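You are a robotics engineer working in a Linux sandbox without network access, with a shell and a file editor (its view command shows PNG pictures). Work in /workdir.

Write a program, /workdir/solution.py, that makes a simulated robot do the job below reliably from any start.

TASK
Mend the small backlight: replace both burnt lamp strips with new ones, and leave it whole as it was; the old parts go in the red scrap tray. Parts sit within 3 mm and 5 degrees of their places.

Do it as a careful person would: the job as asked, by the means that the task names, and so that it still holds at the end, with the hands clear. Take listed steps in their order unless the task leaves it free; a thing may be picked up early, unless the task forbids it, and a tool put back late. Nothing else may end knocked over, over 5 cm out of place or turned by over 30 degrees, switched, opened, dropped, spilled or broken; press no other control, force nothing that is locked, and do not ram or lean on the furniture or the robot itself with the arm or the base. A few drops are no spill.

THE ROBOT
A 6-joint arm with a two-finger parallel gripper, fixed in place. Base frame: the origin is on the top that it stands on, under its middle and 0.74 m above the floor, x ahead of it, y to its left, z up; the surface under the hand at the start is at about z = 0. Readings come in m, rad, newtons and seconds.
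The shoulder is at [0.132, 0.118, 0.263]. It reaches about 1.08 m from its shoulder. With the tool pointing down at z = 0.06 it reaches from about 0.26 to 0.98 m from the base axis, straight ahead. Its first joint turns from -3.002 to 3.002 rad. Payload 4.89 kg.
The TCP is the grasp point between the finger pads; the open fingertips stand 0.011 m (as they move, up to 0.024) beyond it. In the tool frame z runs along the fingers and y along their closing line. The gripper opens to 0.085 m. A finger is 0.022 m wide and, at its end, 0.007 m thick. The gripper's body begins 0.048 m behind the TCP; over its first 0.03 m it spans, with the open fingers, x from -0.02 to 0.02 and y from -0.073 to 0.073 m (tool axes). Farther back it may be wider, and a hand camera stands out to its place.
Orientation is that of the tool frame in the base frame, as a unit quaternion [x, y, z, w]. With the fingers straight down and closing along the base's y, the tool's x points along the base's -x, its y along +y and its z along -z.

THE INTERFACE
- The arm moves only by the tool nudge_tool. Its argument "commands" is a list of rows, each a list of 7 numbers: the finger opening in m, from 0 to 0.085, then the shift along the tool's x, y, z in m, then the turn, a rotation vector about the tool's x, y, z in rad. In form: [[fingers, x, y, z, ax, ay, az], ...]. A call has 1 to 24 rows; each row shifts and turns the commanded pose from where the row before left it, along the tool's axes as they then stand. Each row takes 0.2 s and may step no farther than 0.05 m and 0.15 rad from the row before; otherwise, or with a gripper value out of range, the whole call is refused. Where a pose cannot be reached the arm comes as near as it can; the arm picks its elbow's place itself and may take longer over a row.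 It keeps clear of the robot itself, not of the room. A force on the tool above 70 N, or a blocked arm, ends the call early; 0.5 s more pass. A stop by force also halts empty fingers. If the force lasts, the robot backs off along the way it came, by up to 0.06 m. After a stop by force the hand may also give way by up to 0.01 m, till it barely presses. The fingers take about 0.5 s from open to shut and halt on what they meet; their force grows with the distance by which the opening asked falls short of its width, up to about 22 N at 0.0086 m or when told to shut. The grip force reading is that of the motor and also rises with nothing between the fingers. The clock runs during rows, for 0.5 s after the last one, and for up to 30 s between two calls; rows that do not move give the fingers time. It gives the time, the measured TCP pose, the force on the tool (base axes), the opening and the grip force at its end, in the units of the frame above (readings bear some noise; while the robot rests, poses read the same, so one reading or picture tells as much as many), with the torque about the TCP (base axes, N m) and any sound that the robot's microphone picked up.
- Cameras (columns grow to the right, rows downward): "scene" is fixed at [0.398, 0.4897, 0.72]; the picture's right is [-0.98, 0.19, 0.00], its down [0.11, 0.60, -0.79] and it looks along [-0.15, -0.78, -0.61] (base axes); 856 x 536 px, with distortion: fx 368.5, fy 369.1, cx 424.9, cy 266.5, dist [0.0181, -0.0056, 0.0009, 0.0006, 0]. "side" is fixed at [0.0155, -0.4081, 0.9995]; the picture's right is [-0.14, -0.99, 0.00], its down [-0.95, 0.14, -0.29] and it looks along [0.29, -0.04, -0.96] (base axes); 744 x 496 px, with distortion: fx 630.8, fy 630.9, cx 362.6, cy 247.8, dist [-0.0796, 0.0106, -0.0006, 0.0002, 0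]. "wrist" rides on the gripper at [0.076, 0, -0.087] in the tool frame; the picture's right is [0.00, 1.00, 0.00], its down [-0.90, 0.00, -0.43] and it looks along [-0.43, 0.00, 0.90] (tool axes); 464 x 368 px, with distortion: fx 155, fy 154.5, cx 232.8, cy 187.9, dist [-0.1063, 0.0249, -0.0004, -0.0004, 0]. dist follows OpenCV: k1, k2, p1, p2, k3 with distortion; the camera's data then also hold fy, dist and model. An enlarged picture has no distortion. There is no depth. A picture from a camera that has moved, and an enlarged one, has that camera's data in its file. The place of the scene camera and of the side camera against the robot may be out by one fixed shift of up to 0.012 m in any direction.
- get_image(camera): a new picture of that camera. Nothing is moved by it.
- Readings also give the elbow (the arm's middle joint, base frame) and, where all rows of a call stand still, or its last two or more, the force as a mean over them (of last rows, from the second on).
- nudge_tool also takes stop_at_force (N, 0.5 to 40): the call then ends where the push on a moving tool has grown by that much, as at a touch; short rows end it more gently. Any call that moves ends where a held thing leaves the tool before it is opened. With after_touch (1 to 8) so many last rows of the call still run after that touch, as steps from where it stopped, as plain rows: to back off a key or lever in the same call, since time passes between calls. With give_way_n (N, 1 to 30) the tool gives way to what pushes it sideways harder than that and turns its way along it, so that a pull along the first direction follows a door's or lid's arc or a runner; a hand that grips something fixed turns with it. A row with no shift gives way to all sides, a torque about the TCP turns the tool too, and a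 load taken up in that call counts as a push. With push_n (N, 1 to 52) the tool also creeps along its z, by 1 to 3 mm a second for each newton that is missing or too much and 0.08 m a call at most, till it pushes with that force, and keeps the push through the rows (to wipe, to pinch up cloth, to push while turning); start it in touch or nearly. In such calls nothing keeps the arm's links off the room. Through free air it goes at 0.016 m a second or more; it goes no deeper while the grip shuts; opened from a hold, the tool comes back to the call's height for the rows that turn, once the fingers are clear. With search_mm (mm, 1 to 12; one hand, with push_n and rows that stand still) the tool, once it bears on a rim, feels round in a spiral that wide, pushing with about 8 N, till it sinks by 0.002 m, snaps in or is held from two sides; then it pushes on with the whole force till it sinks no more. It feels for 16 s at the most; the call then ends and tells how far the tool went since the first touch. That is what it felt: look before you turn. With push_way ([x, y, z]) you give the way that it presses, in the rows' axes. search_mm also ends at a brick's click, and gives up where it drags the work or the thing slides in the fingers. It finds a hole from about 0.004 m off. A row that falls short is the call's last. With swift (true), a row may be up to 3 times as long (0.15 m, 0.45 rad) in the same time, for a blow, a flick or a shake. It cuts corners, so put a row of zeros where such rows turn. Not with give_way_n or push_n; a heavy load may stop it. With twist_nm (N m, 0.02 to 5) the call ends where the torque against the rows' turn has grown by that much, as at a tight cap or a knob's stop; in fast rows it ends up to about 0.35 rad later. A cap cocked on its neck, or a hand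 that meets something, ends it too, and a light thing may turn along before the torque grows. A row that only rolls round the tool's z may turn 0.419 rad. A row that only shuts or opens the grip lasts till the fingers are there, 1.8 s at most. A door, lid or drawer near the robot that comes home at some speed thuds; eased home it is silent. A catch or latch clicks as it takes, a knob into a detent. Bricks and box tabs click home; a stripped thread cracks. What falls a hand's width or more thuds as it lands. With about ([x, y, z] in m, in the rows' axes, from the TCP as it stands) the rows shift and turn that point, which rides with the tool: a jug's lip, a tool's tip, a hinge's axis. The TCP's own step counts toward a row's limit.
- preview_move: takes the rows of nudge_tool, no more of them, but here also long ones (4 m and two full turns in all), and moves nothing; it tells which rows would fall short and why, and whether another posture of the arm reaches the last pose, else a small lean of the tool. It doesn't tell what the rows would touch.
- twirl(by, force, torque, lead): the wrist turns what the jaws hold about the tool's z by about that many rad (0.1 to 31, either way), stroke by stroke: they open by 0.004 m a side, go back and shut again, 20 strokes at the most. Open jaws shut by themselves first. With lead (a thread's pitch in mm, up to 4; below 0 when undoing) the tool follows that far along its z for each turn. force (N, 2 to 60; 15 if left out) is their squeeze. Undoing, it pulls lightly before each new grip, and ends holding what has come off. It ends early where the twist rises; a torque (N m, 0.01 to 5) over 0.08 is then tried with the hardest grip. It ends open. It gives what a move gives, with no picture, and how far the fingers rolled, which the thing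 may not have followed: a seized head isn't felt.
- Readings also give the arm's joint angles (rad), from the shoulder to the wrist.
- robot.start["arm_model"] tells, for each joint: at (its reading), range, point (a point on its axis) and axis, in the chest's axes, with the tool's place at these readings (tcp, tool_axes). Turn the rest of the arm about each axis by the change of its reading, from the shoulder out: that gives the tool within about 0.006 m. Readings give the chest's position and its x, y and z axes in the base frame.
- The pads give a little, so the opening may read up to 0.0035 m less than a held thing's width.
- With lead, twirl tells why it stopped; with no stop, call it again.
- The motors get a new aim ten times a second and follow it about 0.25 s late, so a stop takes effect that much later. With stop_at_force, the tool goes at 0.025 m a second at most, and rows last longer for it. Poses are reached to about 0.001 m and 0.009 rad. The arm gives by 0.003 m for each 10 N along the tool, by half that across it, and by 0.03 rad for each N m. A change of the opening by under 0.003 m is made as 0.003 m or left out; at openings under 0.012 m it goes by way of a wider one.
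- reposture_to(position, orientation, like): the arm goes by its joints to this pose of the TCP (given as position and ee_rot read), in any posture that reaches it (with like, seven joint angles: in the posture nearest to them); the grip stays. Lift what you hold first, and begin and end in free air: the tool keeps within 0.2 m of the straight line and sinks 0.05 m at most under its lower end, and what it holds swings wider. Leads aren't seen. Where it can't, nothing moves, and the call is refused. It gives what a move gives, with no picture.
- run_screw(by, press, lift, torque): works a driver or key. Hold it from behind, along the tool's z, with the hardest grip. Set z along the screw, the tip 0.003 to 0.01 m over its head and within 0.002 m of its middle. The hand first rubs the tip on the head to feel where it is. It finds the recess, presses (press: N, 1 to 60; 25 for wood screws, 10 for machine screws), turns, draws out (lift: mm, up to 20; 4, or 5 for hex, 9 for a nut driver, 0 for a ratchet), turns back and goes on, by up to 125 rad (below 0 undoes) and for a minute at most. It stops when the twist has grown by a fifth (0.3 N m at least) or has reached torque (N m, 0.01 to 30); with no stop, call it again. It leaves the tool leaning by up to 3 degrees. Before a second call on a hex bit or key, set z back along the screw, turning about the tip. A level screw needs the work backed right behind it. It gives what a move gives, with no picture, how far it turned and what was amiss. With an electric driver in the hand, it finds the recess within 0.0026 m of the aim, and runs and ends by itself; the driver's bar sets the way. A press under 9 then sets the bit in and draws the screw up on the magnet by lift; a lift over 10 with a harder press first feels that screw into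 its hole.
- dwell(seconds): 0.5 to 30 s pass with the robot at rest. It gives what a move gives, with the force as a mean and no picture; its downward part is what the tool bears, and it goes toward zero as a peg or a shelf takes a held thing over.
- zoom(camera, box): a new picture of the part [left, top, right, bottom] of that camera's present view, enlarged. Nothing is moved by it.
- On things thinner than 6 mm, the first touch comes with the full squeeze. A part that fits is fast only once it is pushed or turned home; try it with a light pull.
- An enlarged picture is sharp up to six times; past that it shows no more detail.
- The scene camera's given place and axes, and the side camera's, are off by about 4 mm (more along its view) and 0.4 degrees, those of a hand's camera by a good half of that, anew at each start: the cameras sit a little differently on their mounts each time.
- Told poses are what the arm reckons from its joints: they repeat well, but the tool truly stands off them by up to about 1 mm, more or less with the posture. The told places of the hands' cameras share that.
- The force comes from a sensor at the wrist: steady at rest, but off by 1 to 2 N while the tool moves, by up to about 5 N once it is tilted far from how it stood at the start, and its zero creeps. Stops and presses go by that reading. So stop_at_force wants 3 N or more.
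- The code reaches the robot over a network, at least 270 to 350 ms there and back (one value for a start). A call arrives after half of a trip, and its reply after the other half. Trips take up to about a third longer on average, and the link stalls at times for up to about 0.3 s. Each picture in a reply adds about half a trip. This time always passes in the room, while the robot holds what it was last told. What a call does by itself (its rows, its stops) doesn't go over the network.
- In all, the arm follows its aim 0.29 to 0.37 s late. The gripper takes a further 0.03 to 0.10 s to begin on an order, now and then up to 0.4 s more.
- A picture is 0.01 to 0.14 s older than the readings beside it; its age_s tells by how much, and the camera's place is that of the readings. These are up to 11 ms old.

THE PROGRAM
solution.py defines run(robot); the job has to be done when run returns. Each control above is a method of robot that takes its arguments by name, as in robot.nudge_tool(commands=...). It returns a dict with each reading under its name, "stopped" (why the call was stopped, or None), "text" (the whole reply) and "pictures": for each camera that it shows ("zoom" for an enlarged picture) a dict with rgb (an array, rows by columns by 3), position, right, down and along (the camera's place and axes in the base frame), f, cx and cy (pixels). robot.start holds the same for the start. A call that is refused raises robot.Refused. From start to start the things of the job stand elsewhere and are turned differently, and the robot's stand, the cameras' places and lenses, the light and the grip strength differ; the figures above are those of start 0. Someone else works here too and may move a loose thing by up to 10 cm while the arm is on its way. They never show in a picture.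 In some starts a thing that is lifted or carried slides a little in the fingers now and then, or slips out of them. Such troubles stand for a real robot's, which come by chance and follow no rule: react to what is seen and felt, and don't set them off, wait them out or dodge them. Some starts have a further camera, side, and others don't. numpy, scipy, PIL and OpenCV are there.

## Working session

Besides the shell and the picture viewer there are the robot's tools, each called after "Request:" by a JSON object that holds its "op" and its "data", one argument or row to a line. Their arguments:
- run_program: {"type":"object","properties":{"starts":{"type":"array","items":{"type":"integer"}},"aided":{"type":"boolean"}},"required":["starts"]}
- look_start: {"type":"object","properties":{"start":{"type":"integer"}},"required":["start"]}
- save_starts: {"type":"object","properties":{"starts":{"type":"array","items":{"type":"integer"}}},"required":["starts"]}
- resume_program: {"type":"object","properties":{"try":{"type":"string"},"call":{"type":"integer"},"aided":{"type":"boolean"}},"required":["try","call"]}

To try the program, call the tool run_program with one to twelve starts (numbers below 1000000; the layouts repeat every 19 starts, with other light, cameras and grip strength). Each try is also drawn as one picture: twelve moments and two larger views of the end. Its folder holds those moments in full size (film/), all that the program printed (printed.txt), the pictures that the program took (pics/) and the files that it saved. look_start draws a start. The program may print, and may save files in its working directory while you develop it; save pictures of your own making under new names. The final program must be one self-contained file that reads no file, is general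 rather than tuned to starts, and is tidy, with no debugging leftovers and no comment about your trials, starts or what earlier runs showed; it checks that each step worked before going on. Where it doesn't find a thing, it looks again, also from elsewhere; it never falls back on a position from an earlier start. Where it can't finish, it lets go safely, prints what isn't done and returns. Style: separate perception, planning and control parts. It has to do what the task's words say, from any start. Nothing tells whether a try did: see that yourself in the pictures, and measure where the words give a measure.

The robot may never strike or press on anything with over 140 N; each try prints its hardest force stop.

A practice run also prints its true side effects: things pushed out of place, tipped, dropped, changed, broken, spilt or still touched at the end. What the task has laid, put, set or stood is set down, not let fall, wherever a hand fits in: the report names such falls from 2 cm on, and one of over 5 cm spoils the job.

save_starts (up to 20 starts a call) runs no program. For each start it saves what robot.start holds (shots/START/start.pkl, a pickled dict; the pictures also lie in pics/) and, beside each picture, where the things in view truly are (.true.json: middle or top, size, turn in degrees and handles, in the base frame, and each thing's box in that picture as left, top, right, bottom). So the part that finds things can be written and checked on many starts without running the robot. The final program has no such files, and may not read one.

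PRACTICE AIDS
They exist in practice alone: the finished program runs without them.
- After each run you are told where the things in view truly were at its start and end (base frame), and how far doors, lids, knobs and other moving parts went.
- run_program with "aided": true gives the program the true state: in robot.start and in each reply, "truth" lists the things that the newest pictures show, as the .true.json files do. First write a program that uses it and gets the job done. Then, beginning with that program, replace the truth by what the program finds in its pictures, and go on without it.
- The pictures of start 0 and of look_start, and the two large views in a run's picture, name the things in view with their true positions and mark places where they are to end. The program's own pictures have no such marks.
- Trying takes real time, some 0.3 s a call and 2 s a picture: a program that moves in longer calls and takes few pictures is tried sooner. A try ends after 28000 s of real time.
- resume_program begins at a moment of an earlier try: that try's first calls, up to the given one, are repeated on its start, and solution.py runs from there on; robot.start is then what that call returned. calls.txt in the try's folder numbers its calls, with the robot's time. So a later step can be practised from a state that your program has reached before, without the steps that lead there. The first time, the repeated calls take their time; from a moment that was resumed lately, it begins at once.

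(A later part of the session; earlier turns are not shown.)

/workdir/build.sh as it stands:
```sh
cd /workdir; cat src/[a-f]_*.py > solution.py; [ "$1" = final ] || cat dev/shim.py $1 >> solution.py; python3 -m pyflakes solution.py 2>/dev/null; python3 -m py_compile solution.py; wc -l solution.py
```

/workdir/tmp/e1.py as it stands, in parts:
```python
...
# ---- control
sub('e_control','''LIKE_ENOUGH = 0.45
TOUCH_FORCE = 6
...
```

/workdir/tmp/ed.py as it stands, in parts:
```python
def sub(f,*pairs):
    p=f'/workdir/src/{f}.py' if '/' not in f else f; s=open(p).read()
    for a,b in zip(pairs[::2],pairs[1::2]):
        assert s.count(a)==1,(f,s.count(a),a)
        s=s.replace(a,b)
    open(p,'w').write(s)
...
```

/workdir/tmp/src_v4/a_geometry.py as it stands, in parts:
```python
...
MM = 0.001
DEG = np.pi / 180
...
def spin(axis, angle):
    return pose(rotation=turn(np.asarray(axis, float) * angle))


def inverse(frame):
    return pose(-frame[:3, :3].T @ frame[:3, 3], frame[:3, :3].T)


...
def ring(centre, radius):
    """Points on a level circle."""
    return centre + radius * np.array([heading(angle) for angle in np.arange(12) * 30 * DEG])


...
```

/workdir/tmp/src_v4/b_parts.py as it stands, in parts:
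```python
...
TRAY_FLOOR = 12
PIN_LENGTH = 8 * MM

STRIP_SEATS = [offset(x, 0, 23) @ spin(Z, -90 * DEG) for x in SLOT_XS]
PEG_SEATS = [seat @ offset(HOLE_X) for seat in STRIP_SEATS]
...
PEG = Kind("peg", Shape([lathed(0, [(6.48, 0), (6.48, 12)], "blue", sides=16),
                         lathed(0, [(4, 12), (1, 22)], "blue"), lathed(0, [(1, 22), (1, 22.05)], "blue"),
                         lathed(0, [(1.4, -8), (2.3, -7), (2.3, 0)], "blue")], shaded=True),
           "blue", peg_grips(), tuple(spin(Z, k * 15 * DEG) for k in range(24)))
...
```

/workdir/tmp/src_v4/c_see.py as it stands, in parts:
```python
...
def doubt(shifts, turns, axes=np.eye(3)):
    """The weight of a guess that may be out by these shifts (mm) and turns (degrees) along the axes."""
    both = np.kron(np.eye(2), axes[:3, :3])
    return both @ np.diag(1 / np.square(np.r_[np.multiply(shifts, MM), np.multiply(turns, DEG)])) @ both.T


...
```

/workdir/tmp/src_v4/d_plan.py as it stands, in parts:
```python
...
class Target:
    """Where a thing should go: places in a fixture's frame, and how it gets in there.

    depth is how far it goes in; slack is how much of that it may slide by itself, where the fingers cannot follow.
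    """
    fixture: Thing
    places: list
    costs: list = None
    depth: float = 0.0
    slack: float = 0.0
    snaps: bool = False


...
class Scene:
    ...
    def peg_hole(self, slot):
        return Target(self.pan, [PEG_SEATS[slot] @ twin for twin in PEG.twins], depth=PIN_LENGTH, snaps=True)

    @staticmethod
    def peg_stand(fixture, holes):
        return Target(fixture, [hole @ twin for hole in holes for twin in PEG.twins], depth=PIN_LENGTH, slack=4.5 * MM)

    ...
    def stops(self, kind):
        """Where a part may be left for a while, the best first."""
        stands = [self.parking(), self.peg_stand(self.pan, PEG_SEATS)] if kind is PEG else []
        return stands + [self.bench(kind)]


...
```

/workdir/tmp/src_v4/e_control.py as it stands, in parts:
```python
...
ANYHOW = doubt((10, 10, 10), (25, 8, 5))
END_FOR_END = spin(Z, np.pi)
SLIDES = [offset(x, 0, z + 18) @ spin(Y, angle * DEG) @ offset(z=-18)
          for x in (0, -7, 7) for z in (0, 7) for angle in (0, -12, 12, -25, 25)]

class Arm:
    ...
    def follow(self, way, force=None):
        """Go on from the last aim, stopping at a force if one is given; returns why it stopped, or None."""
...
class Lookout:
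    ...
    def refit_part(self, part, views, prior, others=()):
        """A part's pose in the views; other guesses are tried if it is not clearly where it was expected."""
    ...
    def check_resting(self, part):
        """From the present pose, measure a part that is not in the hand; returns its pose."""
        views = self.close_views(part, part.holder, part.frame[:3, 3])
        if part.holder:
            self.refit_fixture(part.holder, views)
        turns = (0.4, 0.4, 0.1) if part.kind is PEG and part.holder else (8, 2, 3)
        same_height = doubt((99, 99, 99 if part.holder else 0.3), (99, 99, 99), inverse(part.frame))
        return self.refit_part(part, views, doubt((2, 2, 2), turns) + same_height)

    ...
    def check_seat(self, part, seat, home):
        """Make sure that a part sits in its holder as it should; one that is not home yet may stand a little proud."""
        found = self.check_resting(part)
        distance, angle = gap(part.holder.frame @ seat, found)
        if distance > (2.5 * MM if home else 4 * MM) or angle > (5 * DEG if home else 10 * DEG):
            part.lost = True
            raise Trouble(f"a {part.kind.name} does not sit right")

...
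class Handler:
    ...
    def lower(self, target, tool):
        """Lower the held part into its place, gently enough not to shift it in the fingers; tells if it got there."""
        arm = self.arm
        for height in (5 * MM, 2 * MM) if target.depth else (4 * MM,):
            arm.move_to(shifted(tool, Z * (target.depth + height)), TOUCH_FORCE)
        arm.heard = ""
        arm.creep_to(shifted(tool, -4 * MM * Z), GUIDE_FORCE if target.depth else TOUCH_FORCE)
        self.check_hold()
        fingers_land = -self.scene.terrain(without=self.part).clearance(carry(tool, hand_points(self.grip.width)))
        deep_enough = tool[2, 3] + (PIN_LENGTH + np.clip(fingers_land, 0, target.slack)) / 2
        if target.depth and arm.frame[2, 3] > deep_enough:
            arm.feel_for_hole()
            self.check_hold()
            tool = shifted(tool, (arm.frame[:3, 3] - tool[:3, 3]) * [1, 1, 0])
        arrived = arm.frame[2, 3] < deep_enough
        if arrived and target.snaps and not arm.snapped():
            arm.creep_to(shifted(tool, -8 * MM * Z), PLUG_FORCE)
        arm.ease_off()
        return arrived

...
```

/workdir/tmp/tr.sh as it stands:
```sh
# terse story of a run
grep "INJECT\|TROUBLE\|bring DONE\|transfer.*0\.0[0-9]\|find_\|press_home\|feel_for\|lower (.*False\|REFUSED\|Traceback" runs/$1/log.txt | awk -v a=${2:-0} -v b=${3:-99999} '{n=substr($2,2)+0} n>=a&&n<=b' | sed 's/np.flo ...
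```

```bash
cd /workdir && cat > tmp/e2.py <<'EOF'
import sys; sys.path.insert(0,'tmp')
from ed import *
sub('d_plan', '''    depth is how far it goes in; slack is how much of that it may slide by itself, where the fingers cannot follow.
    """''', '''    depth is how far it goes in. slack is how much of that it may slide by itself, where the fingers cannot
    follow, and catch is how far short of home a light push may leave it.
    """''',
'''    slack: float = 0.0
''', '''    slack: float = 0.0
    catch: float = 0.0
''',
'''        return Target(self.pan, [PEG_SEATS[slot] @ twin for twin in PEG.twins], depth=PIN_LENGTH, snaps=True)''',
'''        places = [PEG_SEATS[slot] @ twin for twin in PEG.twins]
        return Target(self.pan, places, depth=PIN_LENGTH, catch=PEG_CATCH, snaps=True)''',
'''        return Target(fixture, [hole @ twin for hole in holes for twin in PEG.twins], depth=PIN_LENGTH, slack=4.5 * MM)''',
'''        places = [hole @ twin for hole in holes for twin in PEG.twins]
        return Target(fixture, places, depth=PIN_LENGTH, slack=4.5 * MM, catch=catch)''',
'''    def peg_stand(fixture, holes):''', '''    def peg_stand(fixture, holes, catch=0.0):''',
'''self.peg_stand(self.pan, PEG_SEATS)]''', '''self.peg_stand(self.pan, PEG_SEATS, PEG_CATCH)]''')
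sub('b_parts', '''PIN_LENGTH = 8 * MM
''', '''PIN_LENGTH = 8 * MM
PEG_CATCH = 4.2 * MM
''')
sub('e_control', '''(PIN_LENGTH + np.clip(fingers_land, 0, target.slack)) / 2''', '''(PIN_LENGTH + max(min(fingers_land, target.slack), target.catch)) / 2''',
'''        turns = (0.4, 0.4, 0.1) if part.kind is PEG and part.holder else (8, 2, 3)
        same_height = doubt((99, 99, 99 if part.holder else 0.3), (99, 99, 99), inverse(part.frame))
        return self.refit_part(part, views, doubt((2, 2, 2), turns) + same_height)''',
'''        if part.kind is PEG and part.holder:
            return self.refit_part(part, views, doubt((2, 2, 2), (0.4, 0.4, 0.1)), [part.frame @ tilt for tilt in TILTS])
        same_height = doubt((99, 99, 99 if part.holder else 0.3), (99, 99, 99), inverse(part.frame))
        return self.refit_part(part, views, doubt((2, 2, 2), (8, 2, 3)) + same_height)''',
'''angle > (5 * DEG if home else 10 * DEG)''', '''angle > (7 * DEG if home else 10 * DEG)''',
'''END_FOR_END = spin(Z, np.pi)
''', '''END_FOR_END = spin(Z, np.pi)
TILTS = [spin(axis, 4 * DEG) for axis in ring(np.zeros(3), 1)[::2]]
''')
EOF
cat tmp/ed.py; python3 tmp/e2.py && sh build.sh dev/inject.py; tail -1 dev/inject.py; cat tmp/lying.py
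```

```text
def sub(f,*pairs):
    p=f'/workdir/src/{f}.py' if '/' not in f else f; s=open(p).read()
    for a,b in zip(pairs[::2],pairs[1::2]):
        assert s.count(a)==1,(f,s.count(a),a)
        s=s.replace(a,b)
    open(p,'w').write(s)
def between(f,a,b,new):
    p=f'/workdir/src/{f}.py'; s=open(p).read(); assert s.count(a)==1,(a,s.count(a)); i=s.index(a); j=len(s) if b is None else s.index(b,i+1)
    open(p,'w').write(s[:i]+new+s[j:])
1882 solution.py
DROP_STEPS, SHIFT_STEPS, WEAK_STEPS = (0, 1, 2, 3), (4, 5), (7,)
import sys,time
src=open('/workdir/dev/mock.py').read().split('m=Mock(')[0]; exec(src)
def scene_for(i):
    m=Mock(i); job=Job(m); job.adopt(m.B); sc=job.scene
    for k,F in m.parts:
        inpan=any(gap(F,m.B@x)[0]<.002 for x in STRIP_SEATS+PEG_SEATS)
        sc.add(k,inverse(m.B)@F,sc.pan) if inpan else sc.add(k,F)
    return m,job,sc
if __name__=='__main__':
  rng=np.random.default_rng(1)
  for i in map(int,sys.argv[1:]):
    m,job,sc=scene_for(i); peg=sc.parts[4]
    for x,y,yaw,fl in [(-100,-18,240,14),(-100,-40,90,14),(-134.5,30,90,14),(0,-110.4,0,14),(-235,-80,rng.uniform(0,360),8),(-250,-180,rng.uniform(0,360),0)]:
        peg.put(resting(PEG.shape,m.B@offset(x,y)@spin(Z,yaw*DEG)@spin(Y,90*DEG)@offset(z=-7),fl)); t=time.time(); out=[]
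        for hop in range(4):
            tgt=sc.peg_hole(0)
            try: part,stop,(grip,tool)=job.next_move([peg],tgt)
            except Trouble as e: out.append('FAIL'); peg.lost=False; break
            hold=Thing(PEG,inverse(grip.tool),job.arm); real=peg.frame; peg.holder,peg.place=job.arm,inverse(grip.tool)
            pl=first_of(job.planner.placement(peg,grip,stop,g,0) for g in (0,-.003))
            if pl is None: out.append('NOPLACE'); break
            peg.put(stop.fixture.frame@pl[0],stop.fixture); T=peg.frame@grip.tool
            out.append(f"w{grip.width*1e3:.0f} c{grip.cost:.1f} {np.degrees(np.arccos(-tool[2,2])):.0f}>{np.degrees(np.arccos(-T[2,2])):.0f} {stop.fixture.kind.name[:4]}{len(stop.places)}")
            if stop is tgt: break
        print(i,(x,y,round(yaw)),' | '.join(out),f'{time.time()-t:.0f}s',flush=True)
```

Request:
{"op": "run_program", "data": {
  "starts": [301,306,311,316,320,327],
  "aided": true
}}

```text
start 301: the program ran to its end; ended at 570 s after 281 calls; force stops 0; side effects: none; picture: runs/021_start301/film.png
truly, at the start (base frame, m): white lamp strip middle [0.317, -0.19, 0.022], turned -90.0 degrees; spacer peg middle [0.236, -0.37, 0.03], turned -90.0 degrees; white lamp strip middle [0.292, -0.47, 0.025], turned -90.0 degrees; spacer peg middle [0.236, -0.47, 0.03], turned -90.0 degrees; white lamp strip middle [0.317, -0.25, 0.022], turned -90.0 degrees; spacer peg middle [0.236, -0.57, 0.03], turned -90.0 degrees; white lamp strip middle [0.292, -0.67, 0.025], turned -90.0 degrees; spacer peg middle [0.236, -0.67, 0.03], turned -90.0 degrees; burnt lamp strip middle [0.292, -0.37, 0.025], turned -90.0 degrees; burnt lamp strip middle [0.292, -0.57, 0.025], turned -90.0 degrees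; scrap tray top [0.292, -0.825, 0.012], turned -90.0 degrees; backlight pan middle [0.292, -0.52, 0.017], turned -90.0 degrees; grey job board middle [0.292, -0.525, 0.01], turned -90.0 degrees
truly, at the end (base frame, m): white lamp strip middle [0.318, -0.22, 0.018], turned -90.0 degrees; spacer peg middle [0.18, -0.251, 0.027], turned -105.0 degrees; white lamp strip middle [0.292, -0.47, 0.025], turned -90.0 degrees; spacer peg middle [0.236, -0.47, 0.03], turned -90.0 degrees; white lamp strip middle [0.302, -0.329, 0.022], turned -73.0 degrees; spacer peg middle [0.236, -0.57, 0.03], turned -90.0 degrees; white lamp strip middle [0.292, -0.67, 0.025], turned -90.0 degrees; spacer peg middle [0.236, -0.67, 0.03], turned -90.0 degrees; burnt lamp strip middle [0.305, -0.843, 0.022], turned -90.0 degrees; burnt lamp strip middle [0.292, -0.57, 0.025], turned -90.0 degrees; scrap tray top [0.292, -0.825, 0.012], turned -90.0 degrees; grey job board middle [0.292, -0.525, 0.01], turned -90.0 degrees; backlight pan middle [0.292, -0.52, 0.017], turned -90.0 degrees; leaflet middle [0.569, -0.534, 0.133], turned -87.0 degrees
truly, parts that move: brown mailer right lid wing turns from 90 (shut) to 0 (open) degrees: 0 at the start, 0 to 0 on the way, 0 at the end; brown mailer right back ear turns from 90 (shut) to 0 (open) degrees: 0 at the start, 0 to 0 on the way, 0 at the end; brown mailer right inner wall turns from 90 (shut) to 0 (open) degrees: 0 at the start, 0 to 0 on the way, 0 at the end; brown mailer right wall top turns from 90 (shut) to 0 (open) degrees: 0 at the start, 0 to 0 on the way, 0 at the end
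Stopped: a new strip cannot be found.
Not done: plug in the new one of strip 1; put back the peg of strip 1; take out the peg of strip 3; scrap the burnt one of strip 3; plug in the new one of strip 3; put back the peg of strip 3; make sure that the burnt strips have stayed in the tray.

start 306: the program ran to its end; ended at 836 s after 401 calls; force stops 0; side effects: none; picture: runs/021_start306/film.png
truly, at the start (base frame, m): white lamp strip middle [0.317, -0.19, 0.022], turned -90.0 degrees; spacer peg middle [0.236, -0.37, 0.03], turned -90.0 degrees; white lamp strip middle [0.292, -0.47, 0.025], turned -90.0 degrees; spacer peg middle [0.236, -0.47, 0.03], turned -90.0 degrees; white lamp strip middle [0.317, -0.25, 0.022], turned -90.0 degrees; spacer peg middle [0.236, -0.57, 0.03], turned -90.0 degrees; white lamp strip middle [0.292, -0.67, 0.025], turned -90.0 degrees; spacer peg middle [0.236, -0.67, 0.03], turned -90.0 degrees; burnt lamp strip middle [0.292, -0.37, 0.025], turned -90.0 degrees; burnt lamp strip middle [0.292, -0.57, 0.025], turned -90.0 degrees; scrap tray top [0.292, -0.825, 0.012], turned -90.0 degrees; leaflet middle [0.551, -0.494, 0.133], turned -91.0 degrees
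truly, at the end (base frame, m): white lamp strip middle [0.317, -0.19, 0.022], turned -90.0 degrees; spacer peg middle [0.329, -0.514, 0.02], turned -30.0 degrees; white lamp strip middle [0.292, -0.47, 0.025], turned -90.0 degrees; spacer peg middle [0.236, -0.47, 0.03], turned -90.0 degrees; white lamp strip middle [0.317, -0.25, 0.022], turned -90.0 degrees; spacer peg middle [0.236, -0.57, 0.03], turned -90.0 degrees; white lamp strip middle [0.292, -0.67, 0.025], turned -90.0 degrees; spacer peg middle [0.236, -0.67, 0.03], turned -90.0 degrees; burnt lamp strip middle [0.292, -0.37, 0.025], turned -90.0 degrees; burnt lamp strip middle [0.292, -0.57, 0.025], turned -90.0 degrees; scrap tray top [0.292, -0.825, 0.012], turned -90.0 degrees; backlight pan middle [0.292, -0.52, 0.017], turned -90.0 degrees; grey job board middle [0.292, -0.525, 0.01], turned -90.0 degrees; red scrap tray middle [0.292, -0.825, 0.021], turned -90.0 degrees; leaflet middle [0.551, -0.494, 0.133], turned -91.0 degrees
Stopped: a peg is not where it was expected.
Not done: take out the peg of strip 1; scrap the burnt one of strip 1; plug in the new one of strip 1; put back the peg of strip 1; take out the peg of strip 3; scrap the burnt one of strip 3; plug in the new one of strip 3; put back the peg of strip 3; make sure that the burnt strips have stayed in the tray.

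start 311: the program ran to its end; ended at 505 s after 170 calls; force stops 0; side effects: none; picture: runs/021_start311/film.png
truly, at the start (base frame, m): white lamp strip middle [0.317, -0.14, 0.022], turned -90.0 degrees; spacer peg middle [0.236, -0.32, 0.03], turned -90.0 degrees; white lamp strip middle [0.292, -0.42, 0.025], turned -90.0 degrees; spacer peg middle [0.236, -0.42, 0.03], turned -90.0 degrees; white lamp strip middle [0.317, -0.2, 0.022], turned -90.0 degrees; spacer peg middle [0.236, -0.52, 0.03], turned -90.0 degrees; white lamp strip middle [0.292, -0.62, 0.025], turned -90.0 degrees; spacer peg middle [0.236, -0.62, 0.03], turned -90.0 degrees; burnt lamp strip middle [0.292, -0.32, 0.025], turned -90.0 degrees; burnt lamp strip middle [0.292, -0.52, 0.025], turned -90.0 degrees; scrap tray top [0.292, -0.775, 0.012], turned -90.0 degrees; backlight pan middle [0.292, -0.47, 0.017], turned -90.0 degrees; grey job board middle [0.292, -0.475, 0.01], turned -90.0 degrees
truly, at the end (base frame, m): white lamp strip middle [0.317, -0.14, 0.022], turned -90.0 degrees; spacer peg middle [0.206, -0.237, 0.015], turned -58.0 degrees; white lamp strip middle [0.292, -0.42, 0.025], turned -90.0 degrees; spacer peg middle [0.236, -0.42, 0.03], turned -90.0 degrees; white lamp strip middle [0.317, -0.2, 0.022], turned -90.0 degrees; spacer peg middle [0.236, -0.52, 0.03], turned -90.0 degrees; white lamp strip middle [0.292, -0.62, 0.025], turned -90.0 degrees; spacer peg middle [0.236, -0.62, 0.03], turned -90.0 degrees; burnt lamp strip middle [0.292, -0.32, 0.025], turned -90.0 degrees; burnt lamp strip middle [0.292, -0.52, 0.025], turned -90.0 degrees; scrap tray top [0.292, -0.775, 0.012], turned -90.0 degrees; backlight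 pan middle [0.292, -0.47, 0.017], turned -90.0 degrees; grey job board middle [0.292, -0.475, 0.01], turned -90.0 degrees; leaflet middle [0.57, -0.443, 0.133], turned -86.0 degrees
Stopped: there is no way to take a peg.
Not done: take out the peg of strip 1; scrap the burnt one of strip 1; plug in the new one of strip 1; put back the peg of strip 1; take out the peg of strip 3; scrap the burnt one of strip 3; plug in the new one of strip 3; put back the peg of strip 3; make sure that the burnt strips have stayed in the tray.

start 316: the program ran to its end; ended at 1209 s after 606 calls; force stops 0; side effects: none; picture: runs/021_start316/film.png
truly, at the start (base frame, m): white lamp strip middle [0.33, -0.091, 0.013], turned 114.0 degrees; spacer peg middle [0.236, -0.32, 0.03], turned -90.0 degrees; white lamp strip middle [0.292, -0.42, 0.025], turned -90.0 degrees; spacer peg middle [0.236, -0.42, 0.03], turned -90.0 degrees; white lamp strip middle [0.317, -0.2, 0.022], turned -90.0 degrees; spacer peg middle [0.236, -0.52, 0.03], turned -90.0 degrees; white lamp strip middle [0.292, -0.62, 0.025], turned -90.0 degrees; spacer peg middle [0.236, -0.62, 0.03], turned -90.0 degrees; burnt lamp strip middle [0.292, -0.32, 0.025], turned -90.0 degrees; burnt lamp strip middle [0.292, -0.52, 0.025], turned -90.0 degrees; scrap tray top [0.292, -0.775, 0.012], turned -90.0 degrees; leaflet middle [0.557, -0.435, 0.133], turned -88.0 degrees; backlight pan middle [0.292, -0.47, 0.017], turned -90.0 degrees; grey job board middle [0.292, -0.475, 0.01], turned -90.0 degrees
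truly, at the end (base frame, m): white lamp strip middle [0.33, -0.091, 0.01], turned 112.0 degrees; spacer peg middle [0.236, -0.32, 0.029], turned 168.0 degrees; white lamp strip middle [0.292, -0.42, 0.025], turned -90.0 degrees; spacer peg middle [0.236, -0.42, 0.03], turned -90.0 degrees; white lamp strip middle [0.292, -0.32, 0.025], turned -90.0 degrees; spacer peg middle [0.181, -0.199, 0.027], turned 180.0 degrees; white lamp strip middle [0.292, -0.62, 0.025], turned -90.0 degrees; spacer peg middle [0.236, -0.62, 0.03], turned -90.0 degrees; burnt lamp strip middle [0.306, -0.793, 0.022], turned -90.0 degrees; burnt lamp strip middle [0.292, -0.469, 0.024], turned -90.0 degrees; scrap tray top [0.292, -0.775, 0.012], turned -90.0 degrees; red scrap tray middle [0.292, -0.775, 0.021], turned -90.0 degrees
Stopped: the scrap tray cannot be found.
Not done: scrap the burnt one of strip 3; plug in the new one of strip 3; put back the peg of strip 3; make sure that the burnt strips have stayed in the tray.

start 320: the program ran to its end; ended at 1245 s after 675 calls; force stops 0; side effects: none; picture: runs/021_start320/film.png
truly, at the start (base frame, m): white lamp strip middle [0.317, -0.19, 0.022], turned -90.0 degrees; spacer peg middle [0.236, -0.37, 0.03], turned -90.0 degrees; white lamp strip middle [0.292, -0.47, 0.025], turned -90.0 degrees; spacer peg middle [0.236, -0.47, 0.03], turned -90.0 degrees; white lamp strip middle [0.317, -0.25, 0.022], turned -90.0 degrees; spacer peg middle [0.236, -0.57, 0.03], turned -90.0 degrees; white lamp strip middle [0.292, -0.67, 0.025], turned -90.0 degrees; spacer peg middle [0.236, -0.67, 0.03], turned -90.0 degrees; burnt lamp strip middle [0.292, -0.37, 0.025], turned -90.0 degrees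; burnt lamp strip middle [0.292, -0.57, 0.025], turned -90.0 degrees; scrap tray top [0.292, -0.825, 0.012], turned -90.0 degrees; backlight pan middle [0.292, -0.52, 0.017], turned -90.0 degrees; grey job board middle [0.292, -0.525, 0.01], turned -90.0 degrees; leaflet middle [0.569, -0.534, 0.133], turned -87.0 degrees; red scrap tray middle [0.292, -0.825, 0.021], turned -90.0 degrees
truly, at the end (base frame, m): white lamp strip middle [0.317, -0.19, 0.022], turned -90.0 degrees; spacer peg middle [0.236, -0.37, 0.029], turned -47.0 degrees; white lamp strip middle [0.292, -0.47, 0.025], turned -90.0 degrees; spacer peg middle [0.236, -0.47, 0.03], turned -90.0 degrees; white lamp strip middle [0.292, -0.37, 0.025], turned -90.0 degrees; spacer peg middle [0.18, -0.249, 0.027], turned 33.0 degrees; white lamp strip middle [0.292, -0.67, 0.025], turned -90.0 degrees; spacer peg middle [0.236, -0.67, 0.03], turned -90.0 degrees; burnt lamp strip middle [0.305, -0.844, 0.022], turned -90.0 degrees; burnt lamp strip middle [0.292, -0.52, 0.024], turned -90.0 degrees; scrap tray top [0.292, -0.825, 0.012], turned -90.0 degrees; red scrap tray middle [0.292, -0.825, 0.021], turned -90.0 degrees
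Stopped: the scrap tray cannot be found.
Not done: scrap the burnt one of strip 3; plug in the new one of strip 3; put back the peg of strip 3; make sure that the burnt strips have stayed in the tray.

start 327: the program ran to its end; ended at 281 s after 169 calls; force stops 0; side effects: none; picture: runs/021_start327/film.png
truly, at the start (base frame, m): white lamp strip middle [0.856, -0.319, 0.015], turned 130.0 degrees; spacer peg middle [0.63, -0.236, 0.03], turned 180.0 degrees; white lamp strip middle [0.53, -0.292, 0.025], turned 180.0 degrees; spacer peg middle [0.53, -0.236, 0.03], turned 180.0 degrees; white lamp strip middle [0.75, -0.317, 0.022], turned 180.0 degrees; spacer peg middle [0.43, -0.236, 0.03], turned 180.0 degrees; white lamp strip middle [0.33, -0.292, 0.025], turned 180.0 degrees; spacer peg middle [0.33, -0.236, 0.03], turned 180.0 degrees; burnt lamp strip middle [0.63, -0.292, 0.025], turned 180.0 degrees; burnt lamp strip middle [0.43, -0.292, 0.025], turned 180.0 degrees; scrap tray top [0.175, -0.292, 0.012], turned 180.0 degrees; red scrap tray middle [0.175, -0.292, 0.021], turned 180.0 degrees; leaflet middle [0.404, -0.576, 0.133], turned 178.0 degrees
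truly, at the end (base frame, m): white lamp strip middle [0.856, -0.319, 0.015], turned 130.0 degrees; spacer peg middle [0.705, -0.191, 0.019], turned 177.0 degrees; white lamp strip middle [0.53, -0.292, 0.025], turned -180.0 degrees; spacer peg middle [0.53, -0.236, 0.03], turned -180.0 degrees; white lamp strip middle [0.75, -0.317, 0.022], turned -180.0 degrees; spacer peg middle [0.43, -0.236, 0.03], turned -180.0 degrees; white lamp strip middle [0.33, -0.292, 0.025], turned -180.0 degrees; spacer peg middle [0.33, -0.236, 0.03], turned -180.0 degrees; burnt lamp strip middle [0.63, -0.292, 0.025], turned -180.0 degrees; burnt lamp strip middle [0.43, -0.292, 0.025], turned -180.0 degrees; scrap tray top [0.175, -0.292, 0.012], turned -180.0 degrees; grey job board middle [0.475, -0.292, 0.01], turned -180.0 degrees; backlight pan middle [0.48, -0.292, 0.017], turned -180.0 degrees
Stopped: a peg cannot be found.
Not done: take out the peg of strip 1; scrap the burnt one of strip 1; plug in the new one of strip 1; put back the peg of strip 1; take out the peg of strip 3; scrap the burnt one of strip 3; plug in the new one of strip 3; put back the peg of strip 3; make sure that the burnt strips have stayed in the tray.
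```

```bash
cd /workdir && for s in 301 306 311 327; do echo "== $s"; sh tmp/tr.sh 021_start$s | cut -c1-125; done
```

```text
== 301
#38 transfer ('peg', 'peg block', 48, (0.15, 0.013, '[-150.0 -53.5 49.9 | -90.0 -15.0 0.0]'))
#48 INJECT drop peg [-222.3 -89.2 64.9 | -108.1 0.3 -0.1]
#50 leave !! injected slip
#61 find_part
#63 transfer ('peg', 'peg block', 48, (0.35, 0.013, '[-225.8 -88.7 45.4 | 176.8 -15.1 -0.3]'))
#83 bring DONE peg -> peg block real 195
#85 transfer ('burnt strip', 'scrap tray', 144, ((0.24), 0.018, '[-150.2 0.1 47.3 | -90.0 -0.0 -0.0]'))
#95 INJECT drop burnt strip [87.2 6.5 64.7 | -89.7 -0.2 0.2]
#97 leave !! injected slip
#108 find_part
#110 transfer ('burnt strip', 'scrap tray', 144, (0.04, 0.022, '[86.0 6.0 47.7 | -179.7 -0.3 0.0]'))
#130 bring DONE burnt strip -> scrap tray real 291
#132 transfer ('new strip', 'backlight', 1, ((0.24), 0.018, '[-270.0 25.2 43.8 | -90.0 0.1 0.2]'))
#142 INJECT drop new strip [-197.6 9.9 64.9 | -89.8 -0.0 0.2]
#144 leave !! injected slip
#169 find_part
#171 transfer ('new strip', 'backlight', 1, ((0.24), 0.018, '[-330.0 25.3 43.8 | -90.0 0.1 0.1]'))
#175 take !! a new strip is not where it was expected
#225 look_from !! there is no way to a viewpoint
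#273 look_from !! there is no way to a viewpoint
#273 look_from !! there is no way to a viewpoint
#273 look_from !! there is no way to a viewpoint
#273 look_from !! there is no way to a viewpoint
#279 find_part !! a new strip cannot be found
#279 bring !! a new strip cannot be found
== 306
#38 transfer ('peg', 'peg block', 48, (0.15, 0.013, '[-150.0 -53.5 49.8 | -90.0 -15.0 0.0]'))
#48 INJECT drop peg [-173.9 -66.8 65.3 | -96.0 0.2 0.2]
#50 leave !! injected slip
#71 find_part
#73 transfer ('peg', 'backlight', 36, (0.34, 0.013, '[-164.9 -47.8 51.8 | -152.9 0.6 0.8]'))
#78 transfer ('peg', 'peg block', 48, ((1.17), 0.013, '[21.6 34.9 40.5 | -180.0 -45.0 0.0]'))
#104 find_part
#108 transfer ('peg', 'backlight', 36, (0.01, 0.013, '[6.5 34.1 42.1 | -179.8 -0.4 -1.0]'))
#113 transfer ('peg', 'peg block', 48, ((1.17), 0.013, '[-21.5 35.0 39.9 | 0.0 -45.0 0.0]'))
#140 find_part
#144 transfer ('peg', 'backlight', 36, (0.01, 0.013, '[-4.2 34.9 41.7 | -179.5 -0.2 2.8]'))
#149 transfer ('peg', 'peg block', 48, ((1.17), 0.013, '[22.0 35.0 40.3 | 180.0 -45.0 -0.0]'))
#177 find_part
#181 transfer ('peg', 'backlight', 36, (0.01, 0.013, '[8.7 34.6 42.0 | -0.4 0.2 1.0]'))
#186 transfer ('peg', 'peg block', 48, ((1.17), 0.013, '[-17.8 45.8 40.4 | -30.1 -45.0 0.0]'))
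#213 find_part
#215 transfer ('peg', 'peg block', 48, ((1.17), 0.013, '[-15.4 44.5 41.3 | 149.8 30.3 -0.2]'))
#239 leave !! a peg is not where it was expected
#260 find_part
#262 transfer ('peg', 'backlight', 36, (0.01, 0.013, '[-270.2 -114.6 48.7 | -137.7 -15.6 -2.6]'))
#264 transfer ('peg', 'peg block', 48, ((1.17), 0.013, '[21.5 35.3 40.4 | 179.9 -45.0 -0.0]'))
#290 find_part
#294 transfer ('peg', 'backlight', 36, (0.01, 0.013, '[7.0 34.1 41.7 | -178.0 -0.9 0.6]'))
#300 transfer ('peg', 'peg block', 48, ((1.17), 0.013, '[-21.0 34.8 40.3 | -0.1 -45.0 0.0]'))
#327 find_part
#331 transfer ('peg', 'backlight', 36, (0.01, 0.013, '[-4.5 34.8 41.8 | -0.0 -0.1 -0.6]'))
#336 transfer ('peg', 'peg block', 48, ((1.17), 0.013, '[22.2 35.0 40.4 | 180.0 -45.0 -0.0]'))
#363 find_part
#367 transfer ('peg', 'backlight', 36, (0.01, 0.013, '[6.4 34.4 41.8 | -0.0 0.3 0.3]'))
#372 transfer ('peg', 'peg block', 48, ((1.17), 0.013, '[-18.7 45.5 40.3 | -30.0 -45.0 -0.0]'))
#399 find_part
#399 bring !! a peg is not where it was expected
== 311
#38 transfer ('peg', 'peg block', 48, ((0.89), 0.013, '[-150.0 -46.9 51.2 | -90.0 -15.0 0.0]'))
#48 INJECT drop peg [-245.8 -100.1 65.3 | -113.9 0.1 -0.0]
#50 leave !! injected slip
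#71 find_part
#81 find_part
#91 find_part
#101 find_part
#115 find_part
#125 find_part
#135 find_part
#149 find_part
#159 find_part
#168 bring !! there is no way to take a peg
== 327
#39 transfer ('peg', 'peg block', 48, (0.04, 0.013, '[-150.0 -56.0 48.3 | -90.0 -0.0 0.0]'))
#50 INJECT drop peg [-246.0 -100.6 64.9 | -90.1 0.3 -0.2]
#52 leave !! injected slip
#167 find_part !! a peg cannot be found
#167 bring !! a peg cannot be found
```

```bash
cd /workdir && for s in 316 320; do echo "== $s"; sh tmp/tr.sh 021_start$s | cut -c1-125; done
```

```text
== 316
#38 transfer ('peg', 'peg block', 48, (0.35, 0.013, '[-150.0 -52.5 50.9 | -90.0 -30.0 -0.0]'))
#48 INJECT drop peg [-198.5 -77.4 65.6 | -96.0 0.2 0.0]
#50 leave !! injected slip
#71 find_part
#75 transfer ('peg', 'backlight', 36, ((0.59), 0.013, '[-182.7 -65.3 42.2 | -141.9 -0.8 -0.2]'))
#80 transfer ('peg', 'backlight', 96, ((1.17), 0.013, '[21.6 34.9 40.3 | 179.9 -45.0 0.0]'))
#106 find_part
#110 transfer ('peg', 'backlight', 36, (0.01, 0.013, '[5.9 33.0 41.8 | -179.7 -0.7 -4.5]'))
#118 transfer ('peg', 'backlight', 96, ((1.17), 0.013, '[121.8 34.9 40.1 | 180.0 -45.0 -0.0]'))
#144 find_part
#148 transfer ('peg', 'backlight', 36, (0.01, 0.013, '[106.2 32.5 42.0 | -179.9 -0.1 -2.2]'))
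#163 transfer ('peg', 'peg block', 48, ((0.77), 0.013, '[-15.4 43.8 41.1 | 150.0 30.0 -0.0]'))
#189 find_part
#193 transfer ('peg', 'backlight', 36, (0.01, 0.013, '[-3.7 40.0 41.9 | -29.7 -0.0 -1.1]'))
#200 transfer ('peg', 'backlight', 96, ((1.17), 0.013, '[18.9 24.0 40.3 | 149.9 -45.0 0.0]'))
#227 find_part
#233 transfer ('peg', 'backlight', 36, (0.01, 0.013, '[4.9 30.3 41.9 | -30.5 0.2 2.6]'))
#235 transfer ('peg', 'peg block', 48, ((1.17), 0.013, '[-15.4 44.2 42.0 | 149.9 30.0 -0.0]'))
#262 find_part
#264 transfer ('peg', 'peg block', 48, ((1.17), 0.013, '[-16.7 44.7 41.3 | 150.1 30.2 0.3]'))
#285 bring DONE peg -> peg block real 1158
#287 transfer ('burnt strip', 'scrap tray', 144, ((0.24), 0.018, '[-149.8 0.3 46.8 | -90.1 0.0 0.0]'))
#297 INJECT drop burnt strip [146.4 7.7 65.3 | -90.0 -0.2 0.3]
#299 leave !! injected slip
#310 find_part
#312 transfer ('burnt strip', 'scrap tray', 144, (0.04, 0.018, '[148.5 9.0 68.2 | -89.2 5.3 0.1]'))
#331 bring DONE burnt strip -> scrap tray real 1240
#333 transfer ('new strip', 'backlight', 1, ((0.24), 0.018, '[-269.6 25.3 43.8 | -90.0 0.1 0.0]'))
#343 INJECT drop new strip [-197.7 10.7 65.5 | -90.2 -0.5 0.2]
#345 leave !! injected slip
#356 find_part
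#358 transfer ('new strip', 'backlight', 1, ((1.2), 0.018, '[-196.8 12.4 52.2 | -90.0 -2.5 -1.0]'))
#379 bring DONE new strip -> backlight real 1331
#381 transfer ('peg', 'backlight', 24, ((0.91), 0.013, '[-323.6 -100.9 47.4 | -120.3 -30.0 -0.0]'))
#391 INJECT drop peg [-175.4 -64.1 65.2 | -77.3 -0.1 -0.1]
#393 leave !! injected slip
#414 find_part
#424 find_part
#434 find_part
#440 transfer ('peg', 'backlight', 96, ((1.29), 0.013, '[-183.6 -35.9 41.3 | -61.9 -44.0 16.2]'))
#466 leave !! a peg does not sit right
#476 find_part
#478 transfer ('peg', 'backlight', 24, (0.04, 0.013, '[-150.2 -53.5 53.6 | -89.9 -3.8 0.5]'))
#494 feel_for_hole
#500 bring DONE peg -> backlight real 1665
#502 transfer ('peg', 'peg block', 48, ((0.89), 0.013, '[50.2 -47.1 51.0 | -90.1 -15.0 0.0]'))
#510 INJECT shift peg block [-261.9 -170.2 0.3 | -14.2 0.0 -0.0]
#514 leave !! the peg block is not where it was
#518 leave !! the peg block is not where it was
#530 leave !! a peg does not sit right
#537 find_fixture
#546 find_part
#548 transfer ('peg', 'peg block', 48, (0.27, 0.013, '[54.5 -58.6 55.3 | -30.3 -13.6 0.3]'))
#568 bring DONE peg -> peg block real 1785
#570 transfer ('burnt strip', 'scrap tray', 144, ((0.24), 0.018, '[50.4 -0.2 46.8 | -90.1 -0.0 -0.0]'))
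#578 INJECT shift scrap tray [340.7 60.4 0.4 | -2.8 0.0 -0.0]
#582 leave !! the scrap tray is not where it was
#600 find_part
#604 find_fixture !! the scrap tray cannot be found
#604 bring !! the scrap tray cannot be found
== 320
#38 transfer ('peg', 'peg block', 48, (0.15, 0.013, '[-150.0 -53.5 49.8 | -90.0 -15.0 0.0]'))
#48 INJECT drop peg [-198.5 -78.1 65.3 | -101.9 0.4 0.3]
#50 leave !! injected slip
#71 find_part
#75 transfer ('peg', 'backlight', 36, (2.33, 0.03, '[-163.9 -87.3 41.7 | -118.2 -40.8 -0.6]'))
#82 transfer ('peg', 'peg block', 48, ((1.17), 0.013, '[21.2 35.2 40.5 | 179.9 -45.0 0.0]'))
#90 leave !! a peg cannot be brought to the backlight as it is held
#90 leave !! a peg cannot be brought to the peg block as it is held
#90 leave !! a peg cannot be brought to the backlight as it is held
#108 find_part
#111 transfer ('peg', 'backlight', 36, (0.01, 0.013, '[6.1 32.8 41.6 | -30.2 0.3 -1.9]'))
#116 transfer ('peg', 'peg block', 48, ((1.17), 0.013, '[-15.7 45.2 42.1 | 150.1 30.0 -0.0]'))
#143 find_part
#145 transfer ('peg', 'peg block', 48, ((1.17), 0.013, '[-16.4 45.5 41.2 | 149.4 30.5 -0.6]'))
#165 bring DONE peg -> peg block real 502
#167 transfer ('burnt strip', 'scrap tray', 144, ((0.24), 0.018, '[-150.2 0.6 46.6 | -90.0 0.0 0.0]'))
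#177 INJECT drop burnt strip [116.0 7.4 65.6 | -89.8 -0.1 -0.1]
#179 leave !! injected slip
#190 find_part
#192 transfer ('burnt strip', 'scrap tray', 144, (0.04, 0.022, '[116.1 8.1 47.3 | -179.3 -0.8 0.3]'))
#212 bring DONE burnt strip -> scrap tray real 589
#214 transfer ('new strip', 'backlight', 1, ((0.24), 0.018, '[-270.0 25.1 43.8 | -90.0 0.1 0.4]'))
#224 INJECT drop new strip [-245.3 19.2 65.2 | -89.8 -0.3 0.3]
#226 leave !! injected slip
#237 find_part
#239 transfer ('new strip', 'backlight', 1, ((0.72), 0.018, '[-246.0 19.7 43.4 | -89.8 -0.1 0.3]'))
#260 bring DONE new strip -> backlight real 679
#262 transfer ('peg', 'backlight', 24, (0.15, 0.013, '[-268.3 -109.3 47.2 | -120.1 -15.0 -0.0]'))
#272 INJECT drop peg [-246.7 -100.2 65.2 | 149.9 0.2 -0.1]
#274 leave !! injected slip
#295 find_part
#297 transfer ('peg', 'backlight', 36, ((1.27), 0.013, '[-253.1 -75.4 38.8 | -18.0 30.3 -1.5]'))
#304 transfer ('peg', 'peg block', 48, ((1.17), 0.013, '[21.3 34.7 40.4 | -180.0 -45.0 0.0]'))
#331 find_part
#335 transfer ('peg', 'backlight', 36, (0.01, 0.013, '[5.2 34.0 42.2 | -1.9 -0.3 1.9]'))
#343 transfer ('peg', 'peg block', 48, ((1.17), 0.013, '[-21.9 35.2 39.9 | 0.0 -45.0 -0.0]'))
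#371 find_part
#373 transfer ('peg', 'backlight', 36, (0.01, 0.013, '[-6.8 32.9 41.9 | -0.2 -0.6 3.6]'))
#380 transfer ('peg', 'peg block', 48, ((1.17), 0.013, '[21.2 35.3 40.2 | -179.9 -45.0 -0.0]'))
#408 find_part
#412 transfer ('peg', 'backlight', 36, (0.01, 0.013, '[4.8 33.9 41.9 | -180.0 -0.3 -2.7]'))
#419 transfer ('peg', 'peg block', 48, ((1.17), 0.013, '[-21.7 35.5 40.4 | 0.0 -45.0 -0.0]'))
#446 find_part
#450 transfer ('peg', 'backlight', 36, (0.01, 0.013, '[-5.2 36.2 42.0 | -179.9 -0.2 2.6]'))
#457 transfer ('peg', 'peg block', 48, ((1.17), 0.013, '[21.6 35.1 40.6 | 180.0 -45.0 -0.0]'))
#485 find_part
#489 transfer ('peg', 'backlight', 36, (0.01, 0.013, '[6.4 35.8 42.1 | -0.5 0.7 -3.6]'))
#494 transfer ('peg', 'peg block', 48, ((1.17), 0.013, '[-18.0 35.3 42.4 | -180.0 30.0 -0.0]'))
#521 find_part
#523 transfer ('peg', 'peg block', 48, ((1.17), 0.013, '[-18.9 34.7 41.3 | 179.7 30.7 -0.4]'))
#545 transfer ('peg', 'backlight', 24, ((0.54), 0.013, '[-328.2 -105.4 48.4 | -105.5 -30.0 -0.0]'))
#566 bring DONE peg -> backlight real 1458
#568 transfer ('peg', 'peg block', 48, (0.15, 0.013, '[50.0 -53.1 49.8 | -90.1 -15.0 0.0]'))
#576 INJECT shift peg block [-293.3 -41.6 0.2 | -9.1 0.0 0.0]
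#580 leave !! the peg block is not where it was
#584 leave !! the peg block is not where it was
#596 leave !! a peg does not sit right
#603 find_fixture
#612 find_part
#615 transfer ('peg', 'peg block', 48, (0.15, 0.013, '[51.0 -48.8 54.6 | -106.0 -0.5 1.5]'))
#636 bring DONE peg -> peg block real 1586
#638 transfer ('burnt strip', 'scrap tray', 144, ((0.24), 0.018, '[49.9 0.4 47.1 | -90.0 -0.0 0.0]'))
#647 INJECT shift scrap tray [365.3 35.5 -0.2 | -7.6 0.0 -0.0]
#651 leave !! the scrap tray is not where it was
#669 find_part
#673 find_fixture !! the scrap tray cannot be found
#673 bring !! the scrap tray cannot be found
```

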